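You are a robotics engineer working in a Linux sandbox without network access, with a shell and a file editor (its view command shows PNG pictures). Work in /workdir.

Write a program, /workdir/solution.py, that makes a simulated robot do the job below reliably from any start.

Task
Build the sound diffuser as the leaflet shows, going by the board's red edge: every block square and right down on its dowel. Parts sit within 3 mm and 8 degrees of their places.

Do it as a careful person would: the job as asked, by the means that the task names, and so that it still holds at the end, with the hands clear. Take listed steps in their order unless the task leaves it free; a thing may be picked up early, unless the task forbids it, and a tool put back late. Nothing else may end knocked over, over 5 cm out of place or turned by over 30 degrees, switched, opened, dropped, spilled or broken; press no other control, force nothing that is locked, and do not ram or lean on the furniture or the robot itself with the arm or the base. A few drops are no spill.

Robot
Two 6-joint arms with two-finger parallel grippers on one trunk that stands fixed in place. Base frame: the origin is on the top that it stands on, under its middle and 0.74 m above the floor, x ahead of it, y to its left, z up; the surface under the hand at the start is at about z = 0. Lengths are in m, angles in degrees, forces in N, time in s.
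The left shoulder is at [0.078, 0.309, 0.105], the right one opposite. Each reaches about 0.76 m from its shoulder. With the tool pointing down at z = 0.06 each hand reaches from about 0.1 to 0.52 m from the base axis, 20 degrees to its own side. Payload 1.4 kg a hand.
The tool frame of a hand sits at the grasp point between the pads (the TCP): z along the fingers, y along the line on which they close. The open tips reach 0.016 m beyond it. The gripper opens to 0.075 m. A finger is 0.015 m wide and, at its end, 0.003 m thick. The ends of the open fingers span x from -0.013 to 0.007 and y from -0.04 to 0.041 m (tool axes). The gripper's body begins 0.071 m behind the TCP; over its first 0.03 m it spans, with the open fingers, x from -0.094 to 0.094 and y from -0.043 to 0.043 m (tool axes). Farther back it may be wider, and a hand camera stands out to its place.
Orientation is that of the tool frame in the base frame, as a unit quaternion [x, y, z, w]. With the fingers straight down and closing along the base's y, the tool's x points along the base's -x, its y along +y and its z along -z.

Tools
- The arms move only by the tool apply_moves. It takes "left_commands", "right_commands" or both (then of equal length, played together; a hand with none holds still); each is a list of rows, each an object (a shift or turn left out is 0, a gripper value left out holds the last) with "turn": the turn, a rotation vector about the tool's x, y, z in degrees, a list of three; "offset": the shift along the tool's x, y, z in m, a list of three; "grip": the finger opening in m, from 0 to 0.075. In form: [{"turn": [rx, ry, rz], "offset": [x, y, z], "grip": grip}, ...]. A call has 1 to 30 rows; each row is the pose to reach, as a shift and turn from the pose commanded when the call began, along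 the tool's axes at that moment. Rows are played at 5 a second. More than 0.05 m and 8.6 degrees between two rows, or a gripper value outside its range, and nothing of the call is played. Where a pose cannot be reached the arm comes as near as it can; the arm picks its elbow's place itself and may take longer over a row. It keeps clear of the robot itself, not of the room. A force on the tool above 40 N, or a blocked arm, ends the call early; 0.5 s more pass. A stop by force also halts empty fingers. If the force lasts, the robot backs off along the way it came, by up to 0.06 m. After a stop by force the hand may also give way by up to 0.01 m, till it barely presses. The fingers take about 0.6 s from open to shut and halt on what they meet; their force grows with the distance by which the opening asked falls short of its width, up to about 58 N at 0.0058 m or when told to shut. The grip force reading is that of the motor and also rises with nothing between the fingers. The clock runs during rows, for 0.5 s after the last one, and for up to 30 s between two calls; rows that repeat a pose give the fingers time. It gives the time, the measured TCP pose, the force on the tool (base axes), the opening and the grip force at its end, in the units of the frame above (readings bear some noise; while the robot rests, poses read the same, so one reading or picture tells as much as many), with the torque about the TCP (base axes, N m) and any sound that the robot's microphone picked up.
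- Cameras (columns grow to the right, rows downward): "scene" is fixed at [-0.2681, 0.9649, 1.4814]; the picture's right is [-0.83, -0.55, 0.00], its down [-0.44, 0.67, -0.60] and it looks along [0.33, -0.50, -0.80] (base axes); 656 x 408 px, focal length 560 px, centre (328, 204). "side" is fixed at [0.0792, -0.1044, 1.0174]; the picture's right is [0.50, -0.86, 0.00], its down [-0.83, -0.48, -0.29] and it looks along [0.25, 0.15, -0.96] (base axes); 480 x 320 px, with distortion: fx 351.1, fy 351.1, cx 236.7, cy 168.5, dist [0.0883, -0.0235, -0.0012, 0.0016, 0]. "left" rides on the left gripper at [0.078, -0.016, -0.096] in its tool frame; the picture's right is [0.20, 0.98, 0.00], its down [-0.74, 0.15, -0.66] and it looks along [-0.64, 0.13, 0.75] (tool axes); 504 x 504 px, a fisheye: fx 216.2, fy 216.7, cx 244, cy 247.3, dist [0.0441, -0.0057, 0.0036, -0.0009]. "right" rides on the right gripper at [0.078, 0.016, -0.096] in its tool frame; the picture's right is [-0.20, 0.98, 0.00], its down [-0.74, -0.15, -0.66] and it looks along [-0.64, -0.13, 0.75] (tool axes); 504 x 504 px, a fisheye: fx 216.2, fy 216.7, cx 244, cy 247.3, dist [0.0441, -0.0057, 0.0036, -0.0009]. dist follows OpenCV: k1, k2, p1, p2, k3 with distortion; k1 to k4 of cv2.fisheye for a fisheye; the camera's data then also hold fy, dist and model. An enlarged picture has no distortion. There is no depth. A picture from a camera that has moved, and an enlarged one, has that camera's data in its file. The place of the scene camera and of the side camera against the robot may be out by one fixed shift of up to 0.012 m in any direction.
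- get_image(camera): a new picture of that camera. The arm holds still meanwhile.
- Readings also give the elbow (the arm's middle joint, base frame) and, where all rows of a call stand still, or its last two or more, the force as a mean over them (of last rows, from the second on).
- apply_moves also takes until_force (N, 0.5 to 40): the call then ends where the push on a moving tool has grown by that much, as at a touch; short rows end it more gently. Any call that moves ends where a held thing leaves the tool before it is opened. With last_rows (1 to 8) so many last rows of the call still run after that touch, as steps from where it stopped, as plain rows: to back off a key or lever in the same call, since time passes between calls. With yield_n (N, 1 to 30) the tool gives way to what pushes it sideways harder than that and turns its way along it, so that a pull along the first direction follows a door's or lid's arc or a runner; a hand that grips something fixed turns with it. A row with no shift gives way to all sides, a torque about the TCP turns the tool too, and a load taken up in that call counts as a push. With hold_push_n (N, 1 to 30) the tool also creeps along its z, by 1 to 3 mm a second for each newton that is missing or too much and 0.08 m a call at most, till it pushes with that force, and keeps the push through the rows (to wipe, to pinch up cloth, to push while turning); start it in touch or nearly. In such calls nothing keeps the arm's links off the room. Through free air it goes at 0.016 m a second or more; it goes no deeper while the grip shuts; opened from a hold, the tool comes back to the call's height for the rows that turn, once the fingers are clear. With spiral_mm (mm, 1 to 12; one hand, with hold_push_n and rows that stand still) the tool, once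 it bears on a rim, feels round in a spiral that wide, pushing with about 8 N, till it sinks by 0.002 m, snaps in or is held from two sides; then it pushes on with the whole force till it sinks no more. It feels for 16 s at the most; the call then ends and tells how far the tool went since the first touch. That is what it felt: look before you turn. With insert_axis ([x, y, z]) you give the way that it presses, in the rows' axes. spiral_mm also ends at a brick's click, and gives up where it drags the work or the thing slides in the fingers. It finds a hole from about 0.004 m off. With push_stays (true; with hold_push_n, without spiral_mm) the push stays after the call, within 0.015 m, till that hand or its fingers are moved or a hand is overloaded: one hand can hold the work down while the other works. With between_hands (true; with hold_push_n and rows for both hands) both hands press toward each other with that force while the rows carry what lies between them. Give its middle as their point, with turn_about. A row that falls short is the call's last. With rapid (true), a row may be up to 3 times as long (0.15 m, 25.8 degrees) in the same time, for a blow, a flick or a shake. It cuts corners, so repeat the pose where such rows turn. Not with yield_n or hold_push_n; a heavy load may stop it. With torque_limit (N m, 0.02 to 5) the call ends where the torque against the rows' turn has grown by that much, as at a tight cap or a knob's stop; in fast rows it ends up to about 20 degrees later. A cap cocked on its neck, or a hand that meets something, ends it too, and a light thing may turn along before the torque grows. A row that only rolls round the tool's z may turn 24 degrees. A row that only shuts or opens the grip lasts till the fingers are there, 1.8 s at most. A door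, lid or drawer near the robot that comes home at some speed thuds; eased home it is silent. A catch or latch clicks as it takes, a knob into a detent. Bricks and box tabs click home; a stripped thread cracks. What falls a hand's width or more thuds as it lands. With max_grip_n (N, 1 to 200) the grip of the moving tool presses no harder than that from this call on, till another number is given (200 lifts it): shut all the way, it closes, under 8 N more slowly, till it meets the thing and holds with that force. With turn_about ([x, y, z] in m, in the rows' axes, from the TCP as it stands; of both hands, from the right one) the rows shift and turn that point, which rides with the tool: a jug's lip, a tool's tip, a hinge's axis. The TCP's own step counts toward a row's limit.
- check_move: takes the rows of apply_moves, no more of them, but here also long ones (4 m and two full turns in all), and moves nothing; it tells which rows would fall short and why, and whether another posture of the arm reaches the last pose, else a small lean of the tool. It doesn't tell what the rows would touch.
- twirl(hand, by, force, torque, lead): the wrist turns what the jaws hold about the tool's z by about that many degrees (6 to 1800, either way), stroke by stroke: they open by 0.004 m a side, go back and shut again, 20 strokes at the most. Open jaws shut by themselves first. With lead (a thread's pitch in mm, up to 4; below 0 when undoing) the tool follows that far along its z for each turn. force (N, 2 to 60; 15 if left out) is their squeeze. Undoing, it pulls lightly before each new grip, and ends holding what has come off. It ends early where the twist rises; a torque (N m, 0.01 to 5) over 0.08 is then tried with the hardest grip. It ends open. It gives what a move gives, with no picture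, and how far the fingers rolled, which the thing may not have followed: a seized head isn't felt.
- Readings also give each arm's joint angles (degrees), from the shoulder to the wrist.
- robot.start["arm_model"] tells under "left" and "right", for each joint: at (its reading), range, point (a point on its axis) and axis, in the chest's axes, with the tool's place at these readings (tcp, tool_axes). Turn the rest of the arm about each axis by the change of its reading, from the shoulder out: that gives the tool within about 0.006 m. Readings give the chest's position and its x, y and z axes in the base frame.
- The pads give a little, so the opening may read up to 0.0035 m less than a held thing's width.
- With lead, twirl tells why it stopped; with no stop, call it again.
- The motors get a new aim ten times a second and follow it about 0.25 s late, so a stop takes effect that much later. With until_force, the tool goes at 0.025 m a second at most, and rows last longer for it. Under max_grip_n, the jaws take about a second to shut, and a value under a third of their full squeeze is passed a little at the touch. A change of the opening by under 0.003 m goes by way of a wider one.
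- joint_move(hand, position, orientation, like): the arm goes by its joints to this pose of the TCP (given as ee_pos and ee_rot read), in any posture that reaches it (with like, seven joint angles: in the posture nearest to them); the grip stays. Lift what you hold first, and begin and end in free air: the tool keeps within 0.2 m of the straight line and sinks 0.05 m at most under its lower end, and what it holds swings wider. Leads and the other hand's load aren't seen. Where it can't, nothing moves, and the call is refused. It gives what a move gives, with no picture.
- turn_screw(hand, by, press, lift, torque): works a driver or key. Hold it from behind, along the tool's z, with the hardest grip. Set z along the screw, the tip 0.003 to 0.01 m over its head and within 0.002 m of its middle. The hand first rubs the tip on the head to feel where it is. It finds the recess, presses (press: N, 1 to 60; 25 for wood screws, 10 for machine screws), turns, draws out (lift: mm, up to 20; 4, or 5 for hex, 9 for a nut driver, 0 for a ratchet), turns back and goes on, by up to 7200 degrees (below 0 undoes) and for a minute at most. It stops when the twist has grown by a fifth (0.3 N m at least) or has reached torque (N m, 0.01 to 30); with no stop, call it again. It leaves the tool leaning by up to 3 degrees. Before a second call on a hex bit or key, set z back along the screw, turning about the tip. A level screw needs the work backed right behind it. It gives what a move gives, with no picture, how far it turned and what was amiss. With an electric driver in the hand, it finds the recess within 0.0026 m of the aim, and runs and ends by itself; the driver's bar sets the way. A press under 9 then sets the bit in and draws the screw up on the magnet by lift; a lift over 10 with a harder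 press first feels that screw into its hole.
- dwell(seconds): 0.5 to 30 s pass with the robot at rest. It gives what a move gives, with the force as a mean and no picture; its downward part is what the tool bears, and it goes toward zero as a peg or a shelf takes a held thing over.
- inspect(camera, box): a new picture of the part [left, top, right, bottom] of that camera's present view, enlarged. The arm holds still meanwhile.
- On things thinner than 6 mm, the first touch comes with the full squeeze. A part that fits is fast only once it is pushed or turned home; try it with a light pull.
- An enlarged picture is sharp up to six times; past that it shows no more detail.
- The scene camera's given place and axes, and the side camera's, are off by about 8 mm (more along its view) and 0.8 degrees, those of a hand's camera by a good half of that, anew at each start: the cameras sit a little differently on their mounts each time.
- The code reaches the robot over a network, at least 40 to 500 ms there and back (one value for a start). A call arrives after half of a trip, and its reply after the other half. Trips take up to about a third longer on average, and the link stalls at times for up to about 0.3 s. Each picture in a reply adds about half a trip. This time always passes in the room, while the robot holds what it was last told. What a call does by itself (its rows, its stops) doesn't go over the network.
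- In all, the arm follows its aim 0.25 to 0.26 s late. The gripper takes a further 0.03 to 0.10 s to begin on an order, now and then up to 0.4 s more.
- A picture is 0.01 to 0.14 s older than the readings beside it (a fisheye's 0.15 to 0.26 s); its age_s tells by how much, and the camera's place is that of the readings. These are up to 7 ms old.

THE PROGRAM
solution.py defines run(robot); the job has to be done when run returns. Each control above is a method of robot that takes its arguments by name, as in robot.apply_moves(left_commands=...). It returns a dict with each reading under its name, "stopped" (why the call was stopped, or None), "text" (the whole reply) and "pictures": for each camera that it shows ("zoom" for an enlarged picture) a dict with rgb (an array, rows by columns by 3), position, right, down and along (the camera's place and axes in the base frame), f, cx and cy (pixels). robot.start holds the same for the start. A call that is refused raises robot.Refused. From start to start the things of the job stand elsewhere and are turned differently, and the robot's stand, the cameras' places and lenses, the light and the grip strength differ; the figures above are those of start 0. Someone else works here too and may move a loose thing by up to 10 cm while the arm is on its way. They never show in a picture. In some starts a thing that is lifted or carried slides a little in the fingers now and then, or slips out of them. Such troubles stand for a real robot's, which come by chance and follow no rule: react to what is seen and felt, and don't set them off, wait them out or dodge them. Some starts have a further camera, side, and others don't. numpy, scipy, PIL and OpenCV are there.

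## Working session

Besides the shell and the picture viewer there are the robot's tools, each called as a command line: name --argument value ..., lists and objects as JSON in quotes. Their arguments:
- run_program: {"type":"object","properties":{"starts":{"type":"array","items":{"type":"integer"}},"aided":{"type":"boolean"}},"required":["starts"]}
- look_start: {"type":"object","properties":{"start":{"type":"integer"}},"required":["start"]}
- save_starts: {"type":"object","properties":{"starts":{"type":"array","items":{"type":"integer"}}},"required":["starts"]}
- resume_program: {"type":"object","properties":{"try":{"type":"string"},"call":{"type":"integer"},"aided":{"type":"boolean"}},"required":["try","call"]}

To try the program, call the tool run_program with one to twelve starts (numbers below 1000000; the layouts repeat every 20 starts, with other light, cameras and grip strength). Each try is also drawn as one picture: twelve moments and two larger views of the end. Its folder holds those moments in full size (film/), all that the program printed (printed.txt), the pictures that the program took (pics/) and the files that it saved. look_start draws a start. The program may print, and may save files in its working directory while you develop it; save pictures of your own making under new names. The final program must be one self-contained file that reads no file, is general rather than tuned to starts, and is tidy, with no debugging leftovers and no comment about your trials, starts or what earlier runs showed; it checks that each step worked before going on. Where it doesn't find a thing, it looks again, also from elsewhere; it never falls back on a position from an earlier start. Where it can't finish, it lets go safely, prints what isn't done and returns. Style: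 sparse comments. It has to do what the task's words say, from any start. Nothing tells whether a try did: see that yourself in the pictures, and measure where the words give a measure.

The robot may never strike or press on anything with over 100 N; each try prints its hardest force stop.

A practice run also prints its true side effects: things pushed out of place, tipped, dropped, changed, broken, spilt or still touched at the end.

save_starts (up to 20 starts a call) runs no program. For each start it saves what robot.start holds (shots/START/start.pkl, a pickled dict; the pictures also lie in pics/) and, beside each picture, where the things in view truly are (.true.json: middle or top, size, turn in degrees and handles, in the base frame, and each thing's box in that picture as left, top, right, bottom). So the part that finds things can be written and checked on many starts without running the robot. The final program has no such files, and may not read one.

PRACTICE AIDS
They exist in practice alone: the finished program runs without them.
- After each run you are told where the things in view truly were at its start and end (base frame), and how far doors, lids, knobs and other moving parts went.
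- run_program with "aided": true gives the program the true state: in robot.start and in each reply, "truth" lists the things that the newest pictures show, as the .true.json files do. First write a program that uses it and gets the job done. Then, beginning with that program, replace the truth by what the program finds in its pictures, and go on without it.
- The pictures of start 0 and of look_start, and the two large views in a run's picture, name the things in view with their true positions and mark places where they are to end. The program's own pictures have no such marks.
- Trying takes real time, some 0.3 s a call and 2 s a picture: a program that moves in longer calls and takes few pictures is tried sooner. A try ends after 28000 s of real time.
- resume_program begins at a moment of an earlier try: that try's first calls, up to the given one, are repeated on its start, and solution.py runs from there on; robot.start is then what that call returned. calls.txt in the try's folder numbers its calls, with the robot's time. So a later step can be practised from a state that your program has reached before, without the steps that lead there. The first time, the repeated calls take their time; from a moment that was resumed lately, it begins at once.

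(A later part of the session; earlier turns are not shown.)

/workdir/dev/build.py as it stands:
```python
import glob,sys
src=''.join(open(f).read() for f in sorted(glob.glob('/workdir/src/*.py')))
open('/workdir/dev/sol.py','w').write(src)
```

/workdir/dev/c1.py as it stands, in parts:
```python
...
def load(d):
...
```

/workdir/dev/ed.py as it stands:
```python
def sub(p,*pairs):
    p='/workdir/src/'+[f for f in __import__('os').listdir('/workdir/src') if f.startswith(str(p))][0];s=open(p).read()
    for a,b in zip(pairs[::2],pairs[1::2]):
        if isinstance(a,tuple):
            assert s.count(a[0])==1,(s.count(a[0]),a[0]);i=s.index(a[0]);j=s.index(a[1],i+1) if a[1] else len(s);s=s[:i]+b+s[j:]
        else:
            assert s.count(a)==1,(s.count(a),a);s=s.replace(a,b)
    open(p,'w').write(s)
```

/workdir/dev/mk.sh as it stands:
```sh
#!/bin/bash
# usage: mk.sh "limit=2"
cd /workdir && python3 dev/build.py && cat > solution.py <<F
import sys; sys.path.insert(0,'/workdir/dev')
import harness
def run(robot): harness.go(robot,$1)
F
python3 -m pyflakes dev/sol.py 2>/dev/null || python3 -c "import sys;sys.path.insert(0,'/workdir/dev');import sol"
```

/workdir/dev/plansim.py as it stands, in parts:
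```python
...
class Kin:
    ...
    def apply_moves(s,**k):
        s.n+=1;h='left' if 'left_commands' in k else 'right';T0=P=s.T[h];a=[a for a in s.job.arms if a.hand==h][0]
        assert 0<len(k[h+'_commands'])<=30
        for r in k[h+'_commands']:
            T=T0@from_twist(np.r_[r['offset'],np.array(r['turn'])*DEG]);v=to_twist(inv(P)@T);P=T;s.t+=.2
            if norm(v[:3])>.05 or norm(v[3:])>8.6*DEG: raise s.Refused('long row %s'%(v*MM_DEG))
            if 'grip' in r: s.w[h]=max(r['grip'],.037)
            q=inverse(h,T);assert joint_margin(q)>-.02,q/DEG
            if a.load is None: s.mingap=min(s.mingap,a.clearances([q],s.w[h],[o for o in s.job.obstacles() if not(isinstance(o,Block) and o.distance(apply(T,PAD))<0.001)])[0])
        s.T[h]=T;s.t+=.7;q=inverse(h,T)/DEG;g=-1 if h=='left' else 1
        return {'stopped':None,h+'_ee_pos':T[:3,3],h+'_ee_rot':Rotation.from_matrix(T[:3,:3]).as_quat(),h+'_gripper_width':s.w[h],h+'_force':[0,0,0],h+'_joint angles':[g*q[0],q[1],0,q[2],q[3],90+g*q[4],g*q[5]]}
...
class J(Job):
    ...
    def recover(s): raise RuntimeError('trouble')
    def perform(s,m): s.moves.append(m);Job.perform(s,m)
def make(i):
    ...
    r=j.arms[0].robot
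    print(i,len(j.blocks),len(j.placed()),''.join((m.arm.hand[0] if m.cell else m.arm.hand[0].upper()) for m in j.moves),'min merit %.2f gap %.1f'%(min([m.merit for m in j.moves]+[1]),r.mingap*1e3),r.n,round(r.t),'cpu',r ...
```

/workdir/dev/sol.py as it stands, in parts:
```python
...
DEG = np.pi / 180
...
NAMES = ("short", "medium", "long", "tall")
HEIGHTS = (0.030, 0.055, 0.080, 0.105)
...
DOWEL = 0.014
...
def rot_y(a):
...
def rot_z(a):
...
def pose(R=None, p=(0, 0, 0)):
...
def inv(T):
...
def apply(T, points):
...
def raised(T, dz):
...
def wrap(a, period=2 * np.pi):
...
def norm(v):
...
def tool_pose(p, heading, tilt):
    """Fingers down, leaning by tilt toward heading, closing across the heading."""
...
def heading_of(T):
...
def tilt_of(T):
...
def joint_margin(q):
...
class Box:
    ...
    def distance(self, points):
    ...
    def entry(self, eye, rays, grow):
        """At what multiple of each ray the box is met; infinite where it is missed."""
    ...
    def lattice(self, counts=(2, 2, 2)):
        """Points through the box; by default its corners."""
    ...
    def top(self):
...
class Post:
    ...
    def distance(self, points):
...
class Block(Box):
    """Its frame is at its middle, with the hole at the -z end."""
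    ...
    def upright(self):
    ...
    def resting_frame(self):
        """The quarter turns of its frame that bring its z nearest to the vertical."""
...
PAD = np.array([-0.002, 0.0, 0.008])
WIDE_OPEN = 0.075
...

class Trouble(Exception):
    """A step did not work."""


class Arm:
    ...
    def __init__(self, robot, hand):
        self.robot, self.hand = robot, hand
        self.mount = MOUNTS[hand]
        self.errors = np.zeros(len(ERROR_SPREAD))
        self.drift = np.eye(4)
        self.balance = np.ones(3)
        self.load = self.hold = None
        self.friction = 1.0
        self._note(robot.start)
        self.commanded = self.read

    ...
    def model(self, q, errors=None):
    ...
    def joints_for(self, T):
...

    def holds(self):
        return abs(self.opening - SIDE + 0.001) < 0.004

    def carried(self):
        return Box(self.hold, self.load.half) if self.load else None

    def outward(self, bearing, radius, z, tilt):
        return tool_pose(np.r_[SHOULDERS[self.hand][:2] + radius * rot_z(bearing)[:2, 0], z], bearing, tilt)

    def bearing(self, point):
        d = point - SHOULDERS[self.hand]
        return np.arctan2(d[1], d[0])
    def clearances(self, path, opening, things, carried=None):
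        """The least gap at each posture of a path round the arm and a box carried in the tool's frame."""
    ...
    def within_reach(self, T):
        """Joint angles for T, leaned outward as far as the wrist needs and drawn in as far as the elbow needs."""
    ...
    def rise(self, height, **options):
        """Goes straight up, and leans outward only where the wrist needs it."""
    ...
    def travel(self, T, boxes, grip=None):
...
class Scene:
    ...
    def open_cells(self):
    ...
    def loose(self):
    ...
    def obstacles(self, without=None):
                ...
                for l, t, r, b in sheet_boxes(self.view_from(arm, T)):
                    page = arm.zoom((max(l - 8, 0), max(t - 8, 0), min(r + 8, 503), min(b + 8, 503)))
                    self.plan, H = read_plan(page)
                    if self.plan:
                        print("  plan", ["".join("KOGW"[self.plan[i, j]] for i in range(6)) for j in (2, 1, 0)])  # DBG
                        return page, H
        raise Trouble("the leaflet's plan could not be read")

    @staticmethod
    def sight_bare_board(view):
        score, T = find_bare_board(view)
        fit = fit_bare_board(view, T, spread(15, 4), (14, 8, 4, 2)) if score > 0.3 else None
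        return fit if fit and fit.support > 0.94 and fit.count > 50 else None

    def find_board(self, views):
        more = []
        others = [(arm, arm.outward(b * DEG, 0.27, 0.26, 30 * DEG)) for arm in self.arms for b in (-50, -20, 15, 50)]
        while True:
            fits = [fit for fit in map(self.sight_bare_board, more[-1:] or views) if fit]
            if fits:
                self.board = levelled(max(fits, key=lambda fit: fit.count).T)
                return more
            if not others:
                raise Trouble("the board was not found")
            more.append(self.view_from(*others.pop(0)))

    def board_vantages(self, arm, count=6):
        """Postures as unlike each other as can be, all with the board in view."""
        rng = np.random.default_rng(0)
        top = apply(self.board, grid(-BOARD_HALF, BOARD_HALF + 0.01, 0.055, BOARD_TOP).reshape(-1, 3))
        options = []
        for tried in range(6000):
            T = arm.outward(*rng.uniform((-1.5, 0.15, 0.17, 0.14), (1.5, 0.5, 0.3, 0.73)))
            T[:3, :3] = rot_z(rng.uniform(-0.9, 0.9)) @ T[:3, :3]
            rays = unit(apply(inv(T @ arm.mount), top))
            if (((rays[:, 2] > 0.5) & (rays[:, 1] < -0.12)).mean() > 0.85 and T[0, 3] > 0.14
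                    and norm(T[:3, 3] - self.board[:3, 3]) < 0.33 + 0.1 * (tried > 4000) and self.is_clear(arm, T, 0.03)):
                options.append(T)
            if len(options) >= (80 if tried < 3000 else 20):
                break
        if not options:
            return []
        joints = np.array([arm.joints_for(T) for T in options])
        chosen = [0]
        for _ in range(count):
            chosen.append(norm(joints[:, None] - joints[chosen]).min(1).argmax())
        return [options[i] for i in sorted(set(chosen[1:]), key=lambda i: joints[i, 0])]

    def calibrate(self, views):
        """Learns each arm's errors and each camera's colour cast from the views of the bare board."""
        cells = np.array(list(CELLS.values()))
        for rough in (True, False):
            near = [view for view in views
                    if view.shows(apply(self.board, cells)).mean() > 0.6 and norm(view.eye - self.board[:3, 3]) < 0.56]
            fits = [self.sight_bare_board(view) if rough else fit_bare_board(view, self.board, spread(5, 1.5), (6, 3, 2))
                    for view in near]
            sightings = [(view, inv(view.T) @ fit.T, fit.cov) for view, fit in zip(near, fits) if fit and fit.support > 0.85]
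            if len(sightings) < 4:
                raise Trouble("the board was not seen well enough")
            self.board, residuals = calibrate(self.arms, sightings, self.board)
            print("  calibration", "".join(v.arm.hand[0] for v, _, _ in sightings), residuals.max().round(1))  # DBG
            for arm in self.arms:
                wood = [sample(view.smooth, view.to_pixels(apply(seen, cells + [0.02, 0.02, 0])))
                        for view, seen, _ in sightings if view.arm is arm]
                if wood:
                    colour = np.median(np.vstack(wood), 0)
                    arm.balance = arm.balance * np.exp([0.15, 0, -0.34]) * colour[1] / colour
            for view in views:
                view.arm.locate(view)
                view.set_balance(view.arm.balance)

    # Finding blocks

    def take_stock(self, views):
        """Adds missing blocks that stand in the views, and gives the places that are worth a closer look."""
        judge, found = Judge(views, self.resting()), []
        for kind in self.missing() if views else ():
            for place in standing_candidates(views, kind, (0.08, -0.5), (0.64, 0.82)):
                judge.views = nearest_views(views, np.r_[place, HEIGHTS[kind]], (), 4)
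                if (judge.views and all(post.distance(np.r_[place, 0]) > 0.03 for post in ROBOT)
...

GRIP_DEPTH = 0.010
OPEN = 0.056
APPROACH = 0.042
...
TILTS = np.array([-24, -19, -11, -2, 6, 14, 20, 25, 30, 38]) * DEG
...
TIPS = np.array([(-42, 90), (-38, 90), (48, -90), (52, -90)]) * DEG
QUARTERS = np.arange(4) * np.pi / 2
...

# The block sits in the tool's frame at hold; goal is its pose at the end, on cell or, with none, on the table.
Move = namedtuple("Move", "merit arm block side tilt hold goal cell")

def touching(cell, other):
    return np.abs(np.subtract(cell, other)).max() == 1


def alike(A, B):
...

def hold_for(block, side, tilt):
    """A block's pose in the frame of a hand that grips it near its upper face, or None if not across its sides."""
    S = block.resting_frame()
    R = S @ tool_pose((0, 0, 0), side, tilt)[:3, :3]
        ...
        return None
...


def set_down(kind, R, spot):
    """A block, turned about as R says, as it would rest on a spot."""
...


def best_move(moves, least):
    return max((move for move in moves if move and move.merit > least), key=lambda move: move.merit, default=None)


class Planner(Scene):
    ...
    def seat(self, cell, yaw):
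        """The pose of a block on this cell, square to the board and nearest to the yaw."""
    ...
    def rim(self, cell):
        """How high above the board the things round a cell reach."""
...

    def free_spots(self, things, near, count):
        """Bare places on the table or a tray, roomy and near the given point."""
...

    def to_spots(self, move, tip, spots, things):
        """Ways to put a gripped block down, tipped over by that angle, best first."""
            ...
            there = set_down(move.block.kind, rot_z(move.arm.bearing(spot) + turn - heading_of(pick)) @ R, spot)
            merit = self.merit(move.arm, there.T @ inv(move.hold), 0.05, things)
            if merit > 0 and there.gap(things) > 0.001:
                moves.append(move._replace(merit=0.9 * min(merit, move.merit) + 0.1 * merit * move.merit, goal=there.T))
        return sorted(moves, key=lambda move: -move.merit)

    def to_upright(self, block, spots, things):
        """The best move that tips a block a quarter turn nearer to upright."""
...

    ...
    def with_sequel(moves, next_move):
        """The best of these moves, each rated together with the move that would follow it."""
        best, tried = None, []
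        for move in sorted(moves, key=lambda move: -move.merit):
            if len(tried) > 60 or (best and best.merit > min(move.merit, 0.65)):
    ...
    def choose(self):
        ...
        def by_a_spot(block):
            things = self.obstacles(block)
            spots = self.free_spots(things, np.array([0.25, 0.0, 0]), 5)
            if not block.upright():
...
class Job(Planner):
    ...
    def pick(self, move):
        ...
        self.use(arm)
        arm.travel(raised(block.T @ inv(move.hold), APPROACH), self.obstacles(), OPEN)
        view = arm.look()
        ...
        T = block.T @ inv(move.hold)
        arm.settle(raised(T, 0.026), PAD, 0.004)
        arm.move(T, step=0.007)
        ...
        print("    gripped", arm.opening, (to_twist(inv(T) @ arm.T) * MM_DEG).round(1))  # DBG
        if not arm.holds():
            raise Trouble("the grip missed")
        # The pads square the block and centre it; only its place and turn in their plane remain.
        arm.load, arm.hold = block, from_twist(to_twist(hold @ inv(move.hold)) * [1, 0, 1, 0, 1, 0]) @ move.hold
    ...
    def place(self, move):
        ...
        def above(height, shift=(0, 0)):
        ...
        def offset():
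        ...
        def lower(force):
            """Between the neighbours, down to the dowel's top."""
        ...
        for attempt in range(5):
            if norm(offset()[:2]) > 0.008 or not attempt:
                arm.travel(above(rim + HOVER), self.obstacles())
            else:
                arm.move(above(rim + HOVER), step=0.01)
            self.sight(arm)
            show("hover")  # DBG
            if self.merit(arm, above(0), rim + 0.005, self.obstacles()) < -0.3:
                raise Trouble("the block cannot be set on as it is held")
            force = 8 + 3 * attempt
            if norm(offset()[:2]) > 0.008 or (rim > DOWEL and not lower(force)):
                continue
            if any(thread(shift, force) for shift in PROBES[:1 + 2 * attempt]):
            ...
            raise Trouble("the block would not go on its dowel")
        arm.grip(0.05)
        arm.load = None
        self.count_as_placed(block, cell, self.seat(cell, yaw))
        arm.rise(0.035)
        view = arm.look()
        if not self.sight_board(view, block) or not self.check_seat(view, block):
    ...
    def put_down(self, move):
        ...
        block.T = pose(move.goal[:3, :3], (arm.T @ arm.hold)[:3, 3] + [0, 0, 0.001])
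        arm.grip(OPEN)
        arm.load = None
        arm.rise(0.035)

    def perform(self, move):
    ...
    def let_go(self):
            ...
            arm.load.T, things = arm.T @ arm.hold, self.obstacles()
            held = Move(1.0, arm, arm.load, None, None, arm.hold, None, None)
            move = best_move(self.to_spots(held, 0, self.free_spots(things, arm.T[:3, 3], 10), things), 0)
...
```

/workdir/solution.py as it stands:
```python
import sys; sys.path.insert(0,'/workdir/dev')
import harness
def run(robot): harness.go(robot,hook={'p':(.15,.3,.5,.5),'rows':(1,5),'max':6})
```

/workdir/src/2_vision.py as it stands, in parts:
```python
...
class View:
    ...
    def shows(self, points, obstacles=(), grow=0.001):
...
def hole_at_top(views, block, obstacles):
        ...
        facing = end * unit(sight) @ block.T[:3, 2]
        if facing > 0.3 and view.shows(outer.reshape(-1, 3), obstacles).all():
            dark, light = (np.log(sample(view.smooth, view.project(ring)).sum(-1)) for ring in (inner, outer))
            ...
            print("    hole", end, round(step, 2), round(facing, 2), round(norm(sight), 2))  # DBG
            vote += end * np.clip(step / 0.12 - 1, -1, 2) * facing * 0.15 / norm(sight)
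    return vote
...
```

View /workdir/v/m.png

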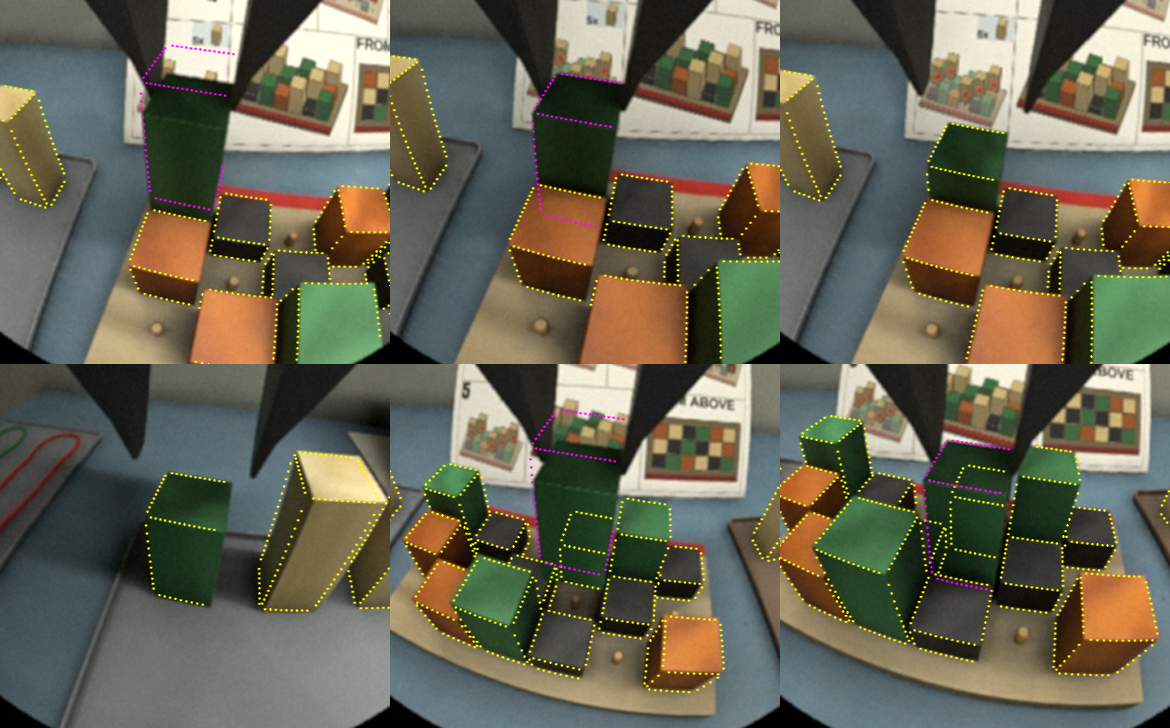

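```bash
cd /workdir/dev; python3 - <<'E'
from ed import sub
sub(2,'''        if facing > 0.3 and view.shows(outer.reshape''','''        if facing > 0.38 and view.shows(outer.reshape''',
'''np.clip(step / 0.12 - 1, -1, 2)''','''np.clip(step / (0.05 + 0.38 * facing ** 2) - 1, -1, 2)''')
sub(3,'''        self.load = self.hold = None
''','''        self.load = self.hold = None
''',('    def holds(self)','    def outward'),'''    def holds(self):
        return abs(self.opening - grip_width(self.load, self.hold) + 0.001) < 0.004

    def carried(self):
        """The load in the tool's frame, with room for it to slide down."""
        if not self.load:
            return None
        down = -0.007 * (self.T @ self.hold)[2, :3].round()
        return Box(self.hold @ pose(p=down), self.load.half + np.abs(down))

''','''class Trouble(''','''def grip_width(block, hold):
    return 2 * block.half[np.abs(hold[1, :3]).argmax()]


class Trouble(''')
sub(5,('GRIP_DEPTH = ','TILTS = '),'''APPROACH = 0.032
HOVER = 0.028
''',('# The block sits','def touching'),'''# The pads' depth under the upper face, their shift toward an end, the open fingers' play, and how good all that is.
Grip = namedtuple("Grip", "depth shift play worth")
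SEATING_GRIPS = [Grip(0.022, 0, 0.018, 1.0), Grip(0.011, 0, 0.018, 0.8), Grip(0.011, 0, 0.01, 0.5)]
ANY_GRIPS = [Grip(depth, shift, play, worth - 0.1 * abs(shift)) for shift in (0, -1, 1)
             for depth, play, worth in ((0.014, 0.018, 1.0), (0.007, 0.016, 0.7), (0.002, 0.009, 0.4))]
# The block sits in the tool's frame at hold; goal is its pose at the end, on cell or, with none, on the table.
Move = namedtuple("Move", "merit arm block side tilt grip hold goal cell")


''',('def hold_for','def set_down'),'''def hold_for(block, side, tilt, grip):
    """A block's pose in the frame of a hand that grips it from above."""
    S = block.resting_frame() @ rot_z(side)
    length, _, height = block.half @ np.abs(S)
    point = (grip.shift * min(length - 0.008, 0.03), 0, max(height - grip.depth, 0.001))
    return pose(p=PAD) @ inv(pose(S) @ tool_pose(point, 0, tilt))


def opening_for(move):
    return grip_width(move.block, move.hold) + move.grip.play


''',('    @staticmethod\n    def merit','    def free_spots'),'''    @staticmethod
    def merit(arm, T, opening, rise, things):
        """How good a tool pose and the straight way up from it are: up to 1, and below 0 if they won't do."""
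        ends = []
        for dz in (0, rise):
            ends.append(arm.joints_for(raised(T, dz)))
            if joint_margin(ends[-1]) < 3 * DEG:
                return -1.0
        gap = arm.clearances(np.linspace(*ends, 4), opening, things).min()
        askew = abs(wrap(heading_of(T) - arm.bearing(T[:3, 3]))) / np.pi
        ease = 1 - 0.3 * askew - 0.25 * np.tanh(2 * abs(tilt_of(T) - 20 * DEG))
        return min(min(map(joint_margin, ends)) / (14 * DEG), gap / 0.004, 1) * ease

    def grasps(self, block, things, tilts=TILTS, grips=ANY_GRIPS):
        """The grasps on a block that will do, as moves with no goal."""
        neighbours = [thing for thing in things if isinstance(thing, Block) and thing.distance(block.middle) < 0.15]
        found = []
        for arm, tilt, side, grip in itertools.product(self.arms, tilts, QUARTERS, grips):
            move = Move(0, arm, block, side, tilt, grip, hold_for(block, side, tilt, grip), None, None)
            T, opening = block.T @ inv(move.hold), opening_for(move)
            merit = self.merit(arm, T, opening, grip.depth + 0.04, things) if opening < WIDE_OPEN else 0
            if merit > 0:
                eye = (raised(T, grip.depth + APPROACH) @ arm.mount)[:3, 3]
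                hidden = np.any([box.entry(eye, block.lattice() - eye, 0) < 1 for box in neighbours], 0).mean()
                misses = sum(other is arm and alike(T, missed) for other, missed in self.missed_grasps)
                found.append(move._replace(merit=merit * grip.worth * (1 - 0.5 * hidden) * 0.6 ** misses))
        return found

    def seatings(self, kind, things):
        """For each arm, tilt and grip, the best way to set a block of this kind on a cell: (merit, tool pose, cell)."""
        strays = [thing for thing in things if thing in self.loose()]
        ways, later = {}, {}
        cells = [cell for cell in self.open_cells() if self.plan[cell] == kind]
        for cell in cells:
            block = Block(kind, self.seat(cell, 0))
            if any(stray.gap([Box(block.T, (*block.half[:2], 0.3))]) < 0.001 for stray in strays):
                continue
            ways[cell] = []
            for arm, tilt, grip, side in itertools.product(self.arms, TILTS, SEATING_GRIPS, QUARTERS):
                T = block.T @ inv(hold_for(block, side, tilt, grip))
                merit = self.merit(arm, raised(T, -0.001), RELEASE + 0.004, self.rim(cell) + 0.012, things)
                ways[cell] += [(merit, (arm, tilt, grip), T)] * int(merit > 0)
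            crowd = things + [Block(kind, self.seat(other, 0)) for other in cells if touching(cell, other)]
            later[cell] = max([self.merit(how[0], T, RELEASE + 0.004, HEIGHTS[kind] + 0.011, crowd) + 0.01 * merit
                               for merit, how, T in sorted(ways[cell], key=lambda way: -way[0])[:18]], default=1)
        best = {}
        for cell in ways:
            # A cell waits for a neighbour that would be hard to reach over it.
            waits = any(touching(cell, other) and later[other] < min(later[cell], 0.4) for other in ways)
            for merit, how, T in ways[cell]:
                merit *= (0.15 if waits else 1) * 0.6 ** self.missed_seats.count((*how[:2], cell))
                if merit > best.get(how, (0,))[0]:
                    best[how] = (merit, T, cell)
        return best

    def to_cell(self, block, seatings, things):
        moves = []
        for move in self.grasps(block, things, grips=SEATING_GRIPS) if block.upright() else ():
            if (move.arm, move.tilt, move.grip) in seatings:
                merit, T, cell = seatings[move.arm, move.tilt, move.grip]
                moves.append(move._replace(merit=both(merit, move.merit), goal=T @ move.hold, cell=cell))
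        return best_move(moves, 0)

''','''def best_move(''','''def both(merit, other):
    return 0.9 * min(merit, other) + 0.1 * merit * other


def best_move(''','HOVER = 0.028\n','HOVER = 0.028\nRELEASE = 0.05\n',
'''there.T @ inv(move.hold), 0.05, things)''','''there.T @ inv(move.hold), opening_for(move), 0.05, things)''',
'''merit=0.9 * min(merit, move.merit) + 0.1 * merit * move.merit, goal=there.T''','''merit=both(merit, move.merit), goal=there.T''',
('    def to_upright','    @staticmethod\n    def with_sequel'),'''    def easiest_grasp(self, block, things):
        return best_move(self.grasps(block, things, TILTS[5:], ANY_GRIPS[:1]), 0)

    def to_upright(self, block, spots, things):
        """The best move that tips a block a quarter turn nearer to upright."""
        moves = []
        for tilt, tip in TIPS:
            grasps = [move for move in self.grasps(block, things, [tilt])
                      if (block.T @ inv(move.hold))[2, :3] @ rot_y(-tip) @ move.hold[:3, 2] > block.T[2, 2] + 0.3]
            for move in by_merit(grasps)[:3]:
                moves += self.to_spots(move, tip, spots, things)
        return self.with_sequel(moves, lambda after: self.easiest_grasp(after, things))

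    def to_better_place(self, block, spots, things, next_move):
        """The best move that puts a block down where the next move is a good one."""
        grasps = {(move.arm, move.side, move.tilt > 0): move for move in by_merit(self.grasps(block, things))[::-1]}
        moves = [move for grasp in grasps.values() for move in self.to_spots(grasp, 0, spots, things)]
        return self.with_sequel(moves, next_move)

''','''        return sorted(moves, key=lambda move: -move.merit)
''','''        return moves
''','''for move in sorted(moves, key=lambda move: -move.merit):''','''for move in by_merit(moves):''',
'''def best_move(''','''def by_merit(moves):
    return sorted(moves, key=lambda move: -move.merit)


def best_move(''',
('            spots = self.free_spots(things, np.array([0.25','\n\n# -----'),'''            spots = self.free_spots(things, np.array([0.25, 0.0, 0]), 6)
            if not block.upright():
                return self.to_better_place(block, spots + self.free_spots(things, block.middle, 4), things,
                                            lambda after: self.to_upright(after, [after.middle * [1, 1, 0]], things))
            if block.kind == kind and block not in astray:
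                return self.to_better_place(block, spots, things, lambda after: self.to_cell(after, seatings, things))
            return aside(block)

        @functools.cache
        def aside(block):
            things, spots = self.obstacles(block), self.free_spots(self.obstacles(), block.middle, 6)
            return self.to_better_place(block, spots, things, lambda after: self.easiest_grasp(after, things))

        def in_the_way(blocks, least):
            """The other blocks without which one of these could be gripped."""
            for block in blocks:
                things = self.obstacles(block)
                near = [other for other in self.loose() if other is not block and block.gap([other]) < 0.08]
                if not best_move(self.grasps(block, things), least):
                    yield from (other for other in near if best_move(
                        self.grasps(block, [thing for thing in things if thing is not other]), least))

        for blocks, least in itertools.product((astray, due), (0.45, 0.28, 0.13, 0)):
            options = itertools.chain(map(direct, blocks), map(by_a_spot, blocks),
                                      map(aside, in_the_way(blocks, least + 0.1) if least < 0.4 else ()))
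            for move in options:
                if best_move([move], least):
                    return move
        raise Trouble(f"no {NAMES[kind]} block can be {'reached' if due or astray else 'found'}")
''',
'''raised(block.T @ inv(move.hold), APPROACH), self.obstacles(), OPEN)''','''raised(block.T @ inv(move.hold), move.grip.depth + APPROACH), self.obstacles(), opening_for(move))''',
'raised(T, 0.026), PAD, 0.004)','raised(T, move.grip.depth + 0.016), PAD, move.grip.play / 5)',
'''        if not arm.holds():
            raise Trouble("the grip missed")
''','''        if abs(arm.opening - grip_width(block, move.hold) + 0.001) > 0.004:
            raise Trouble("the grip missed")
''',
'''            if norm(offset()[:2]) > 0.008 or not attempt:
                arm.travel(above(rim + HOVER), self.obstacles())
            else:
                arm.move(above(rim + HOVER), step=0.01)
''','''            if attempt and offset()[2] < rim + 0.01:
                arm.rise(rim + 0.015 - offset()[2])
            hover = arm.within_reach(above(rim + HOVER))
            if hover is None:
                raise Trouble("the block cannot be set on as it is held")
            arm.travel(arm.model(hover), self.obstacles())
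''','''above(0), rim + 0.005, self.obstacles())''','''above(0), RELEASE, rim + 0.005, self.obstacles())''',
'''            if norm(offset()[:2]) > 0.008 or (rim > DOWEL and not lower(force)):
''','''            if norm(offset()[:2]) > 0.03 or not lower(force):
''','''        arm.grip(0.05)
        arm.load = None
''','''        arm.grip(RELEASE)
        arm.load = None
''','''        arm.rise(0.035)
        view''','''        arm.rise(move.grip.depth + 0.025)
        view''','''        arm.grip(OPEN)
        arm.load = None
        arm.rise(0.035)
''','''        arm.grip(opening_for(move))
        arm.load = None
        arm.rise(block.top() + 0.025 - apply(arm.T, PAD)[2])
''','''arm.load, None, None, arm.hold''','''arm.load, None, None, ANY_GRIPS[0], arm.hold''')
sub(5,'''        for blocks, least in itertools.product((astray, due), (0.45, 0.28, 0.13, 0)):
            options = itertools.chain(map(direct, blocks), map''','''        for blocks, least in itertools.product((astray, due), (0.45, 0.28, 0.13, 0)):
            options = itertools.chain(map(direct, blocks), map''')
E
sed -i "s/s.w\[h\]=max(r\['grip'\],.037)/s.w[h]=max(r['grip'],getattr(s,'width',.038)-.001)/; s/def perform(s,m): s.moves.append(m);/def perform(s,m): s.moves.append(m);m.arm.robot.width=grip_width(m.block,m.hold);/; s/''.join((m.arm.hand\[0\] if m.cell else m.arm.hand\[0\].upper()) for m in j.moves)/&,''.join('%d'%(m.grip.depth*100) for m in j.moves)/" plansim.py; ./mk.sh ""; export OMP_NUM_THREADS=1; (python3 plansim.py 0 1 3 4 5 8 &  python3 plansim.py 9 13 14 15 18; wait)
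```

```text
9 18 18 rlllLlrrllrrllrrrll 2222122222222122121 min merit 0.64 gap -6.1 218 428 cpu 22 
13 18 18 rllllrlllrlllrrlll 222222222221122211 min merit 0.47 gap 4.0 209 415 cpu 17 
14 18 18 rllllrlllrrllrllRlLl 22222222221212221211 min merit 0.57 gap 4.3 229 446 cpu 30 
15 18 18 rlllLrlrllrrllrrlll 2222022222222122211 min merit 0.34 gap 4.3 223 461 cpu 22 
18 18 18 rllllrlllrlllrrrll 222222122221222111 min merit 0.31 gap 2.1 212 425 cpu 45 
0 18 18 rllllrlllrrllrrrll 222222222212122122 min merit 0.63 gap 4.3 209 407 cpu 17 
1 18 18 rllllrlllrlllrllll 222222222221122221 min merit 0.59 gap 4.0 210 420 cpu 17 
3 18 18 rllllrllRlrrllrrllRl 22222222122221222212 min merit 0.65 gap 4.3 231 463 cpu 26 
4 18 18 rrllLlrrllrrllrrlll 2222022222122122212 min merit 0.36 gap 4.0 220 437 cpu 22 
5 18 18 rllllrlllrlllrlllRl 2222222222211222211 min merit 0.55 gap 3.6 220 442 cpu 28 
8 18 18 llllllllllllLllllll 2222222222211122211 min merit 0.32 gap 4.3 212 405 cpu 50 
```

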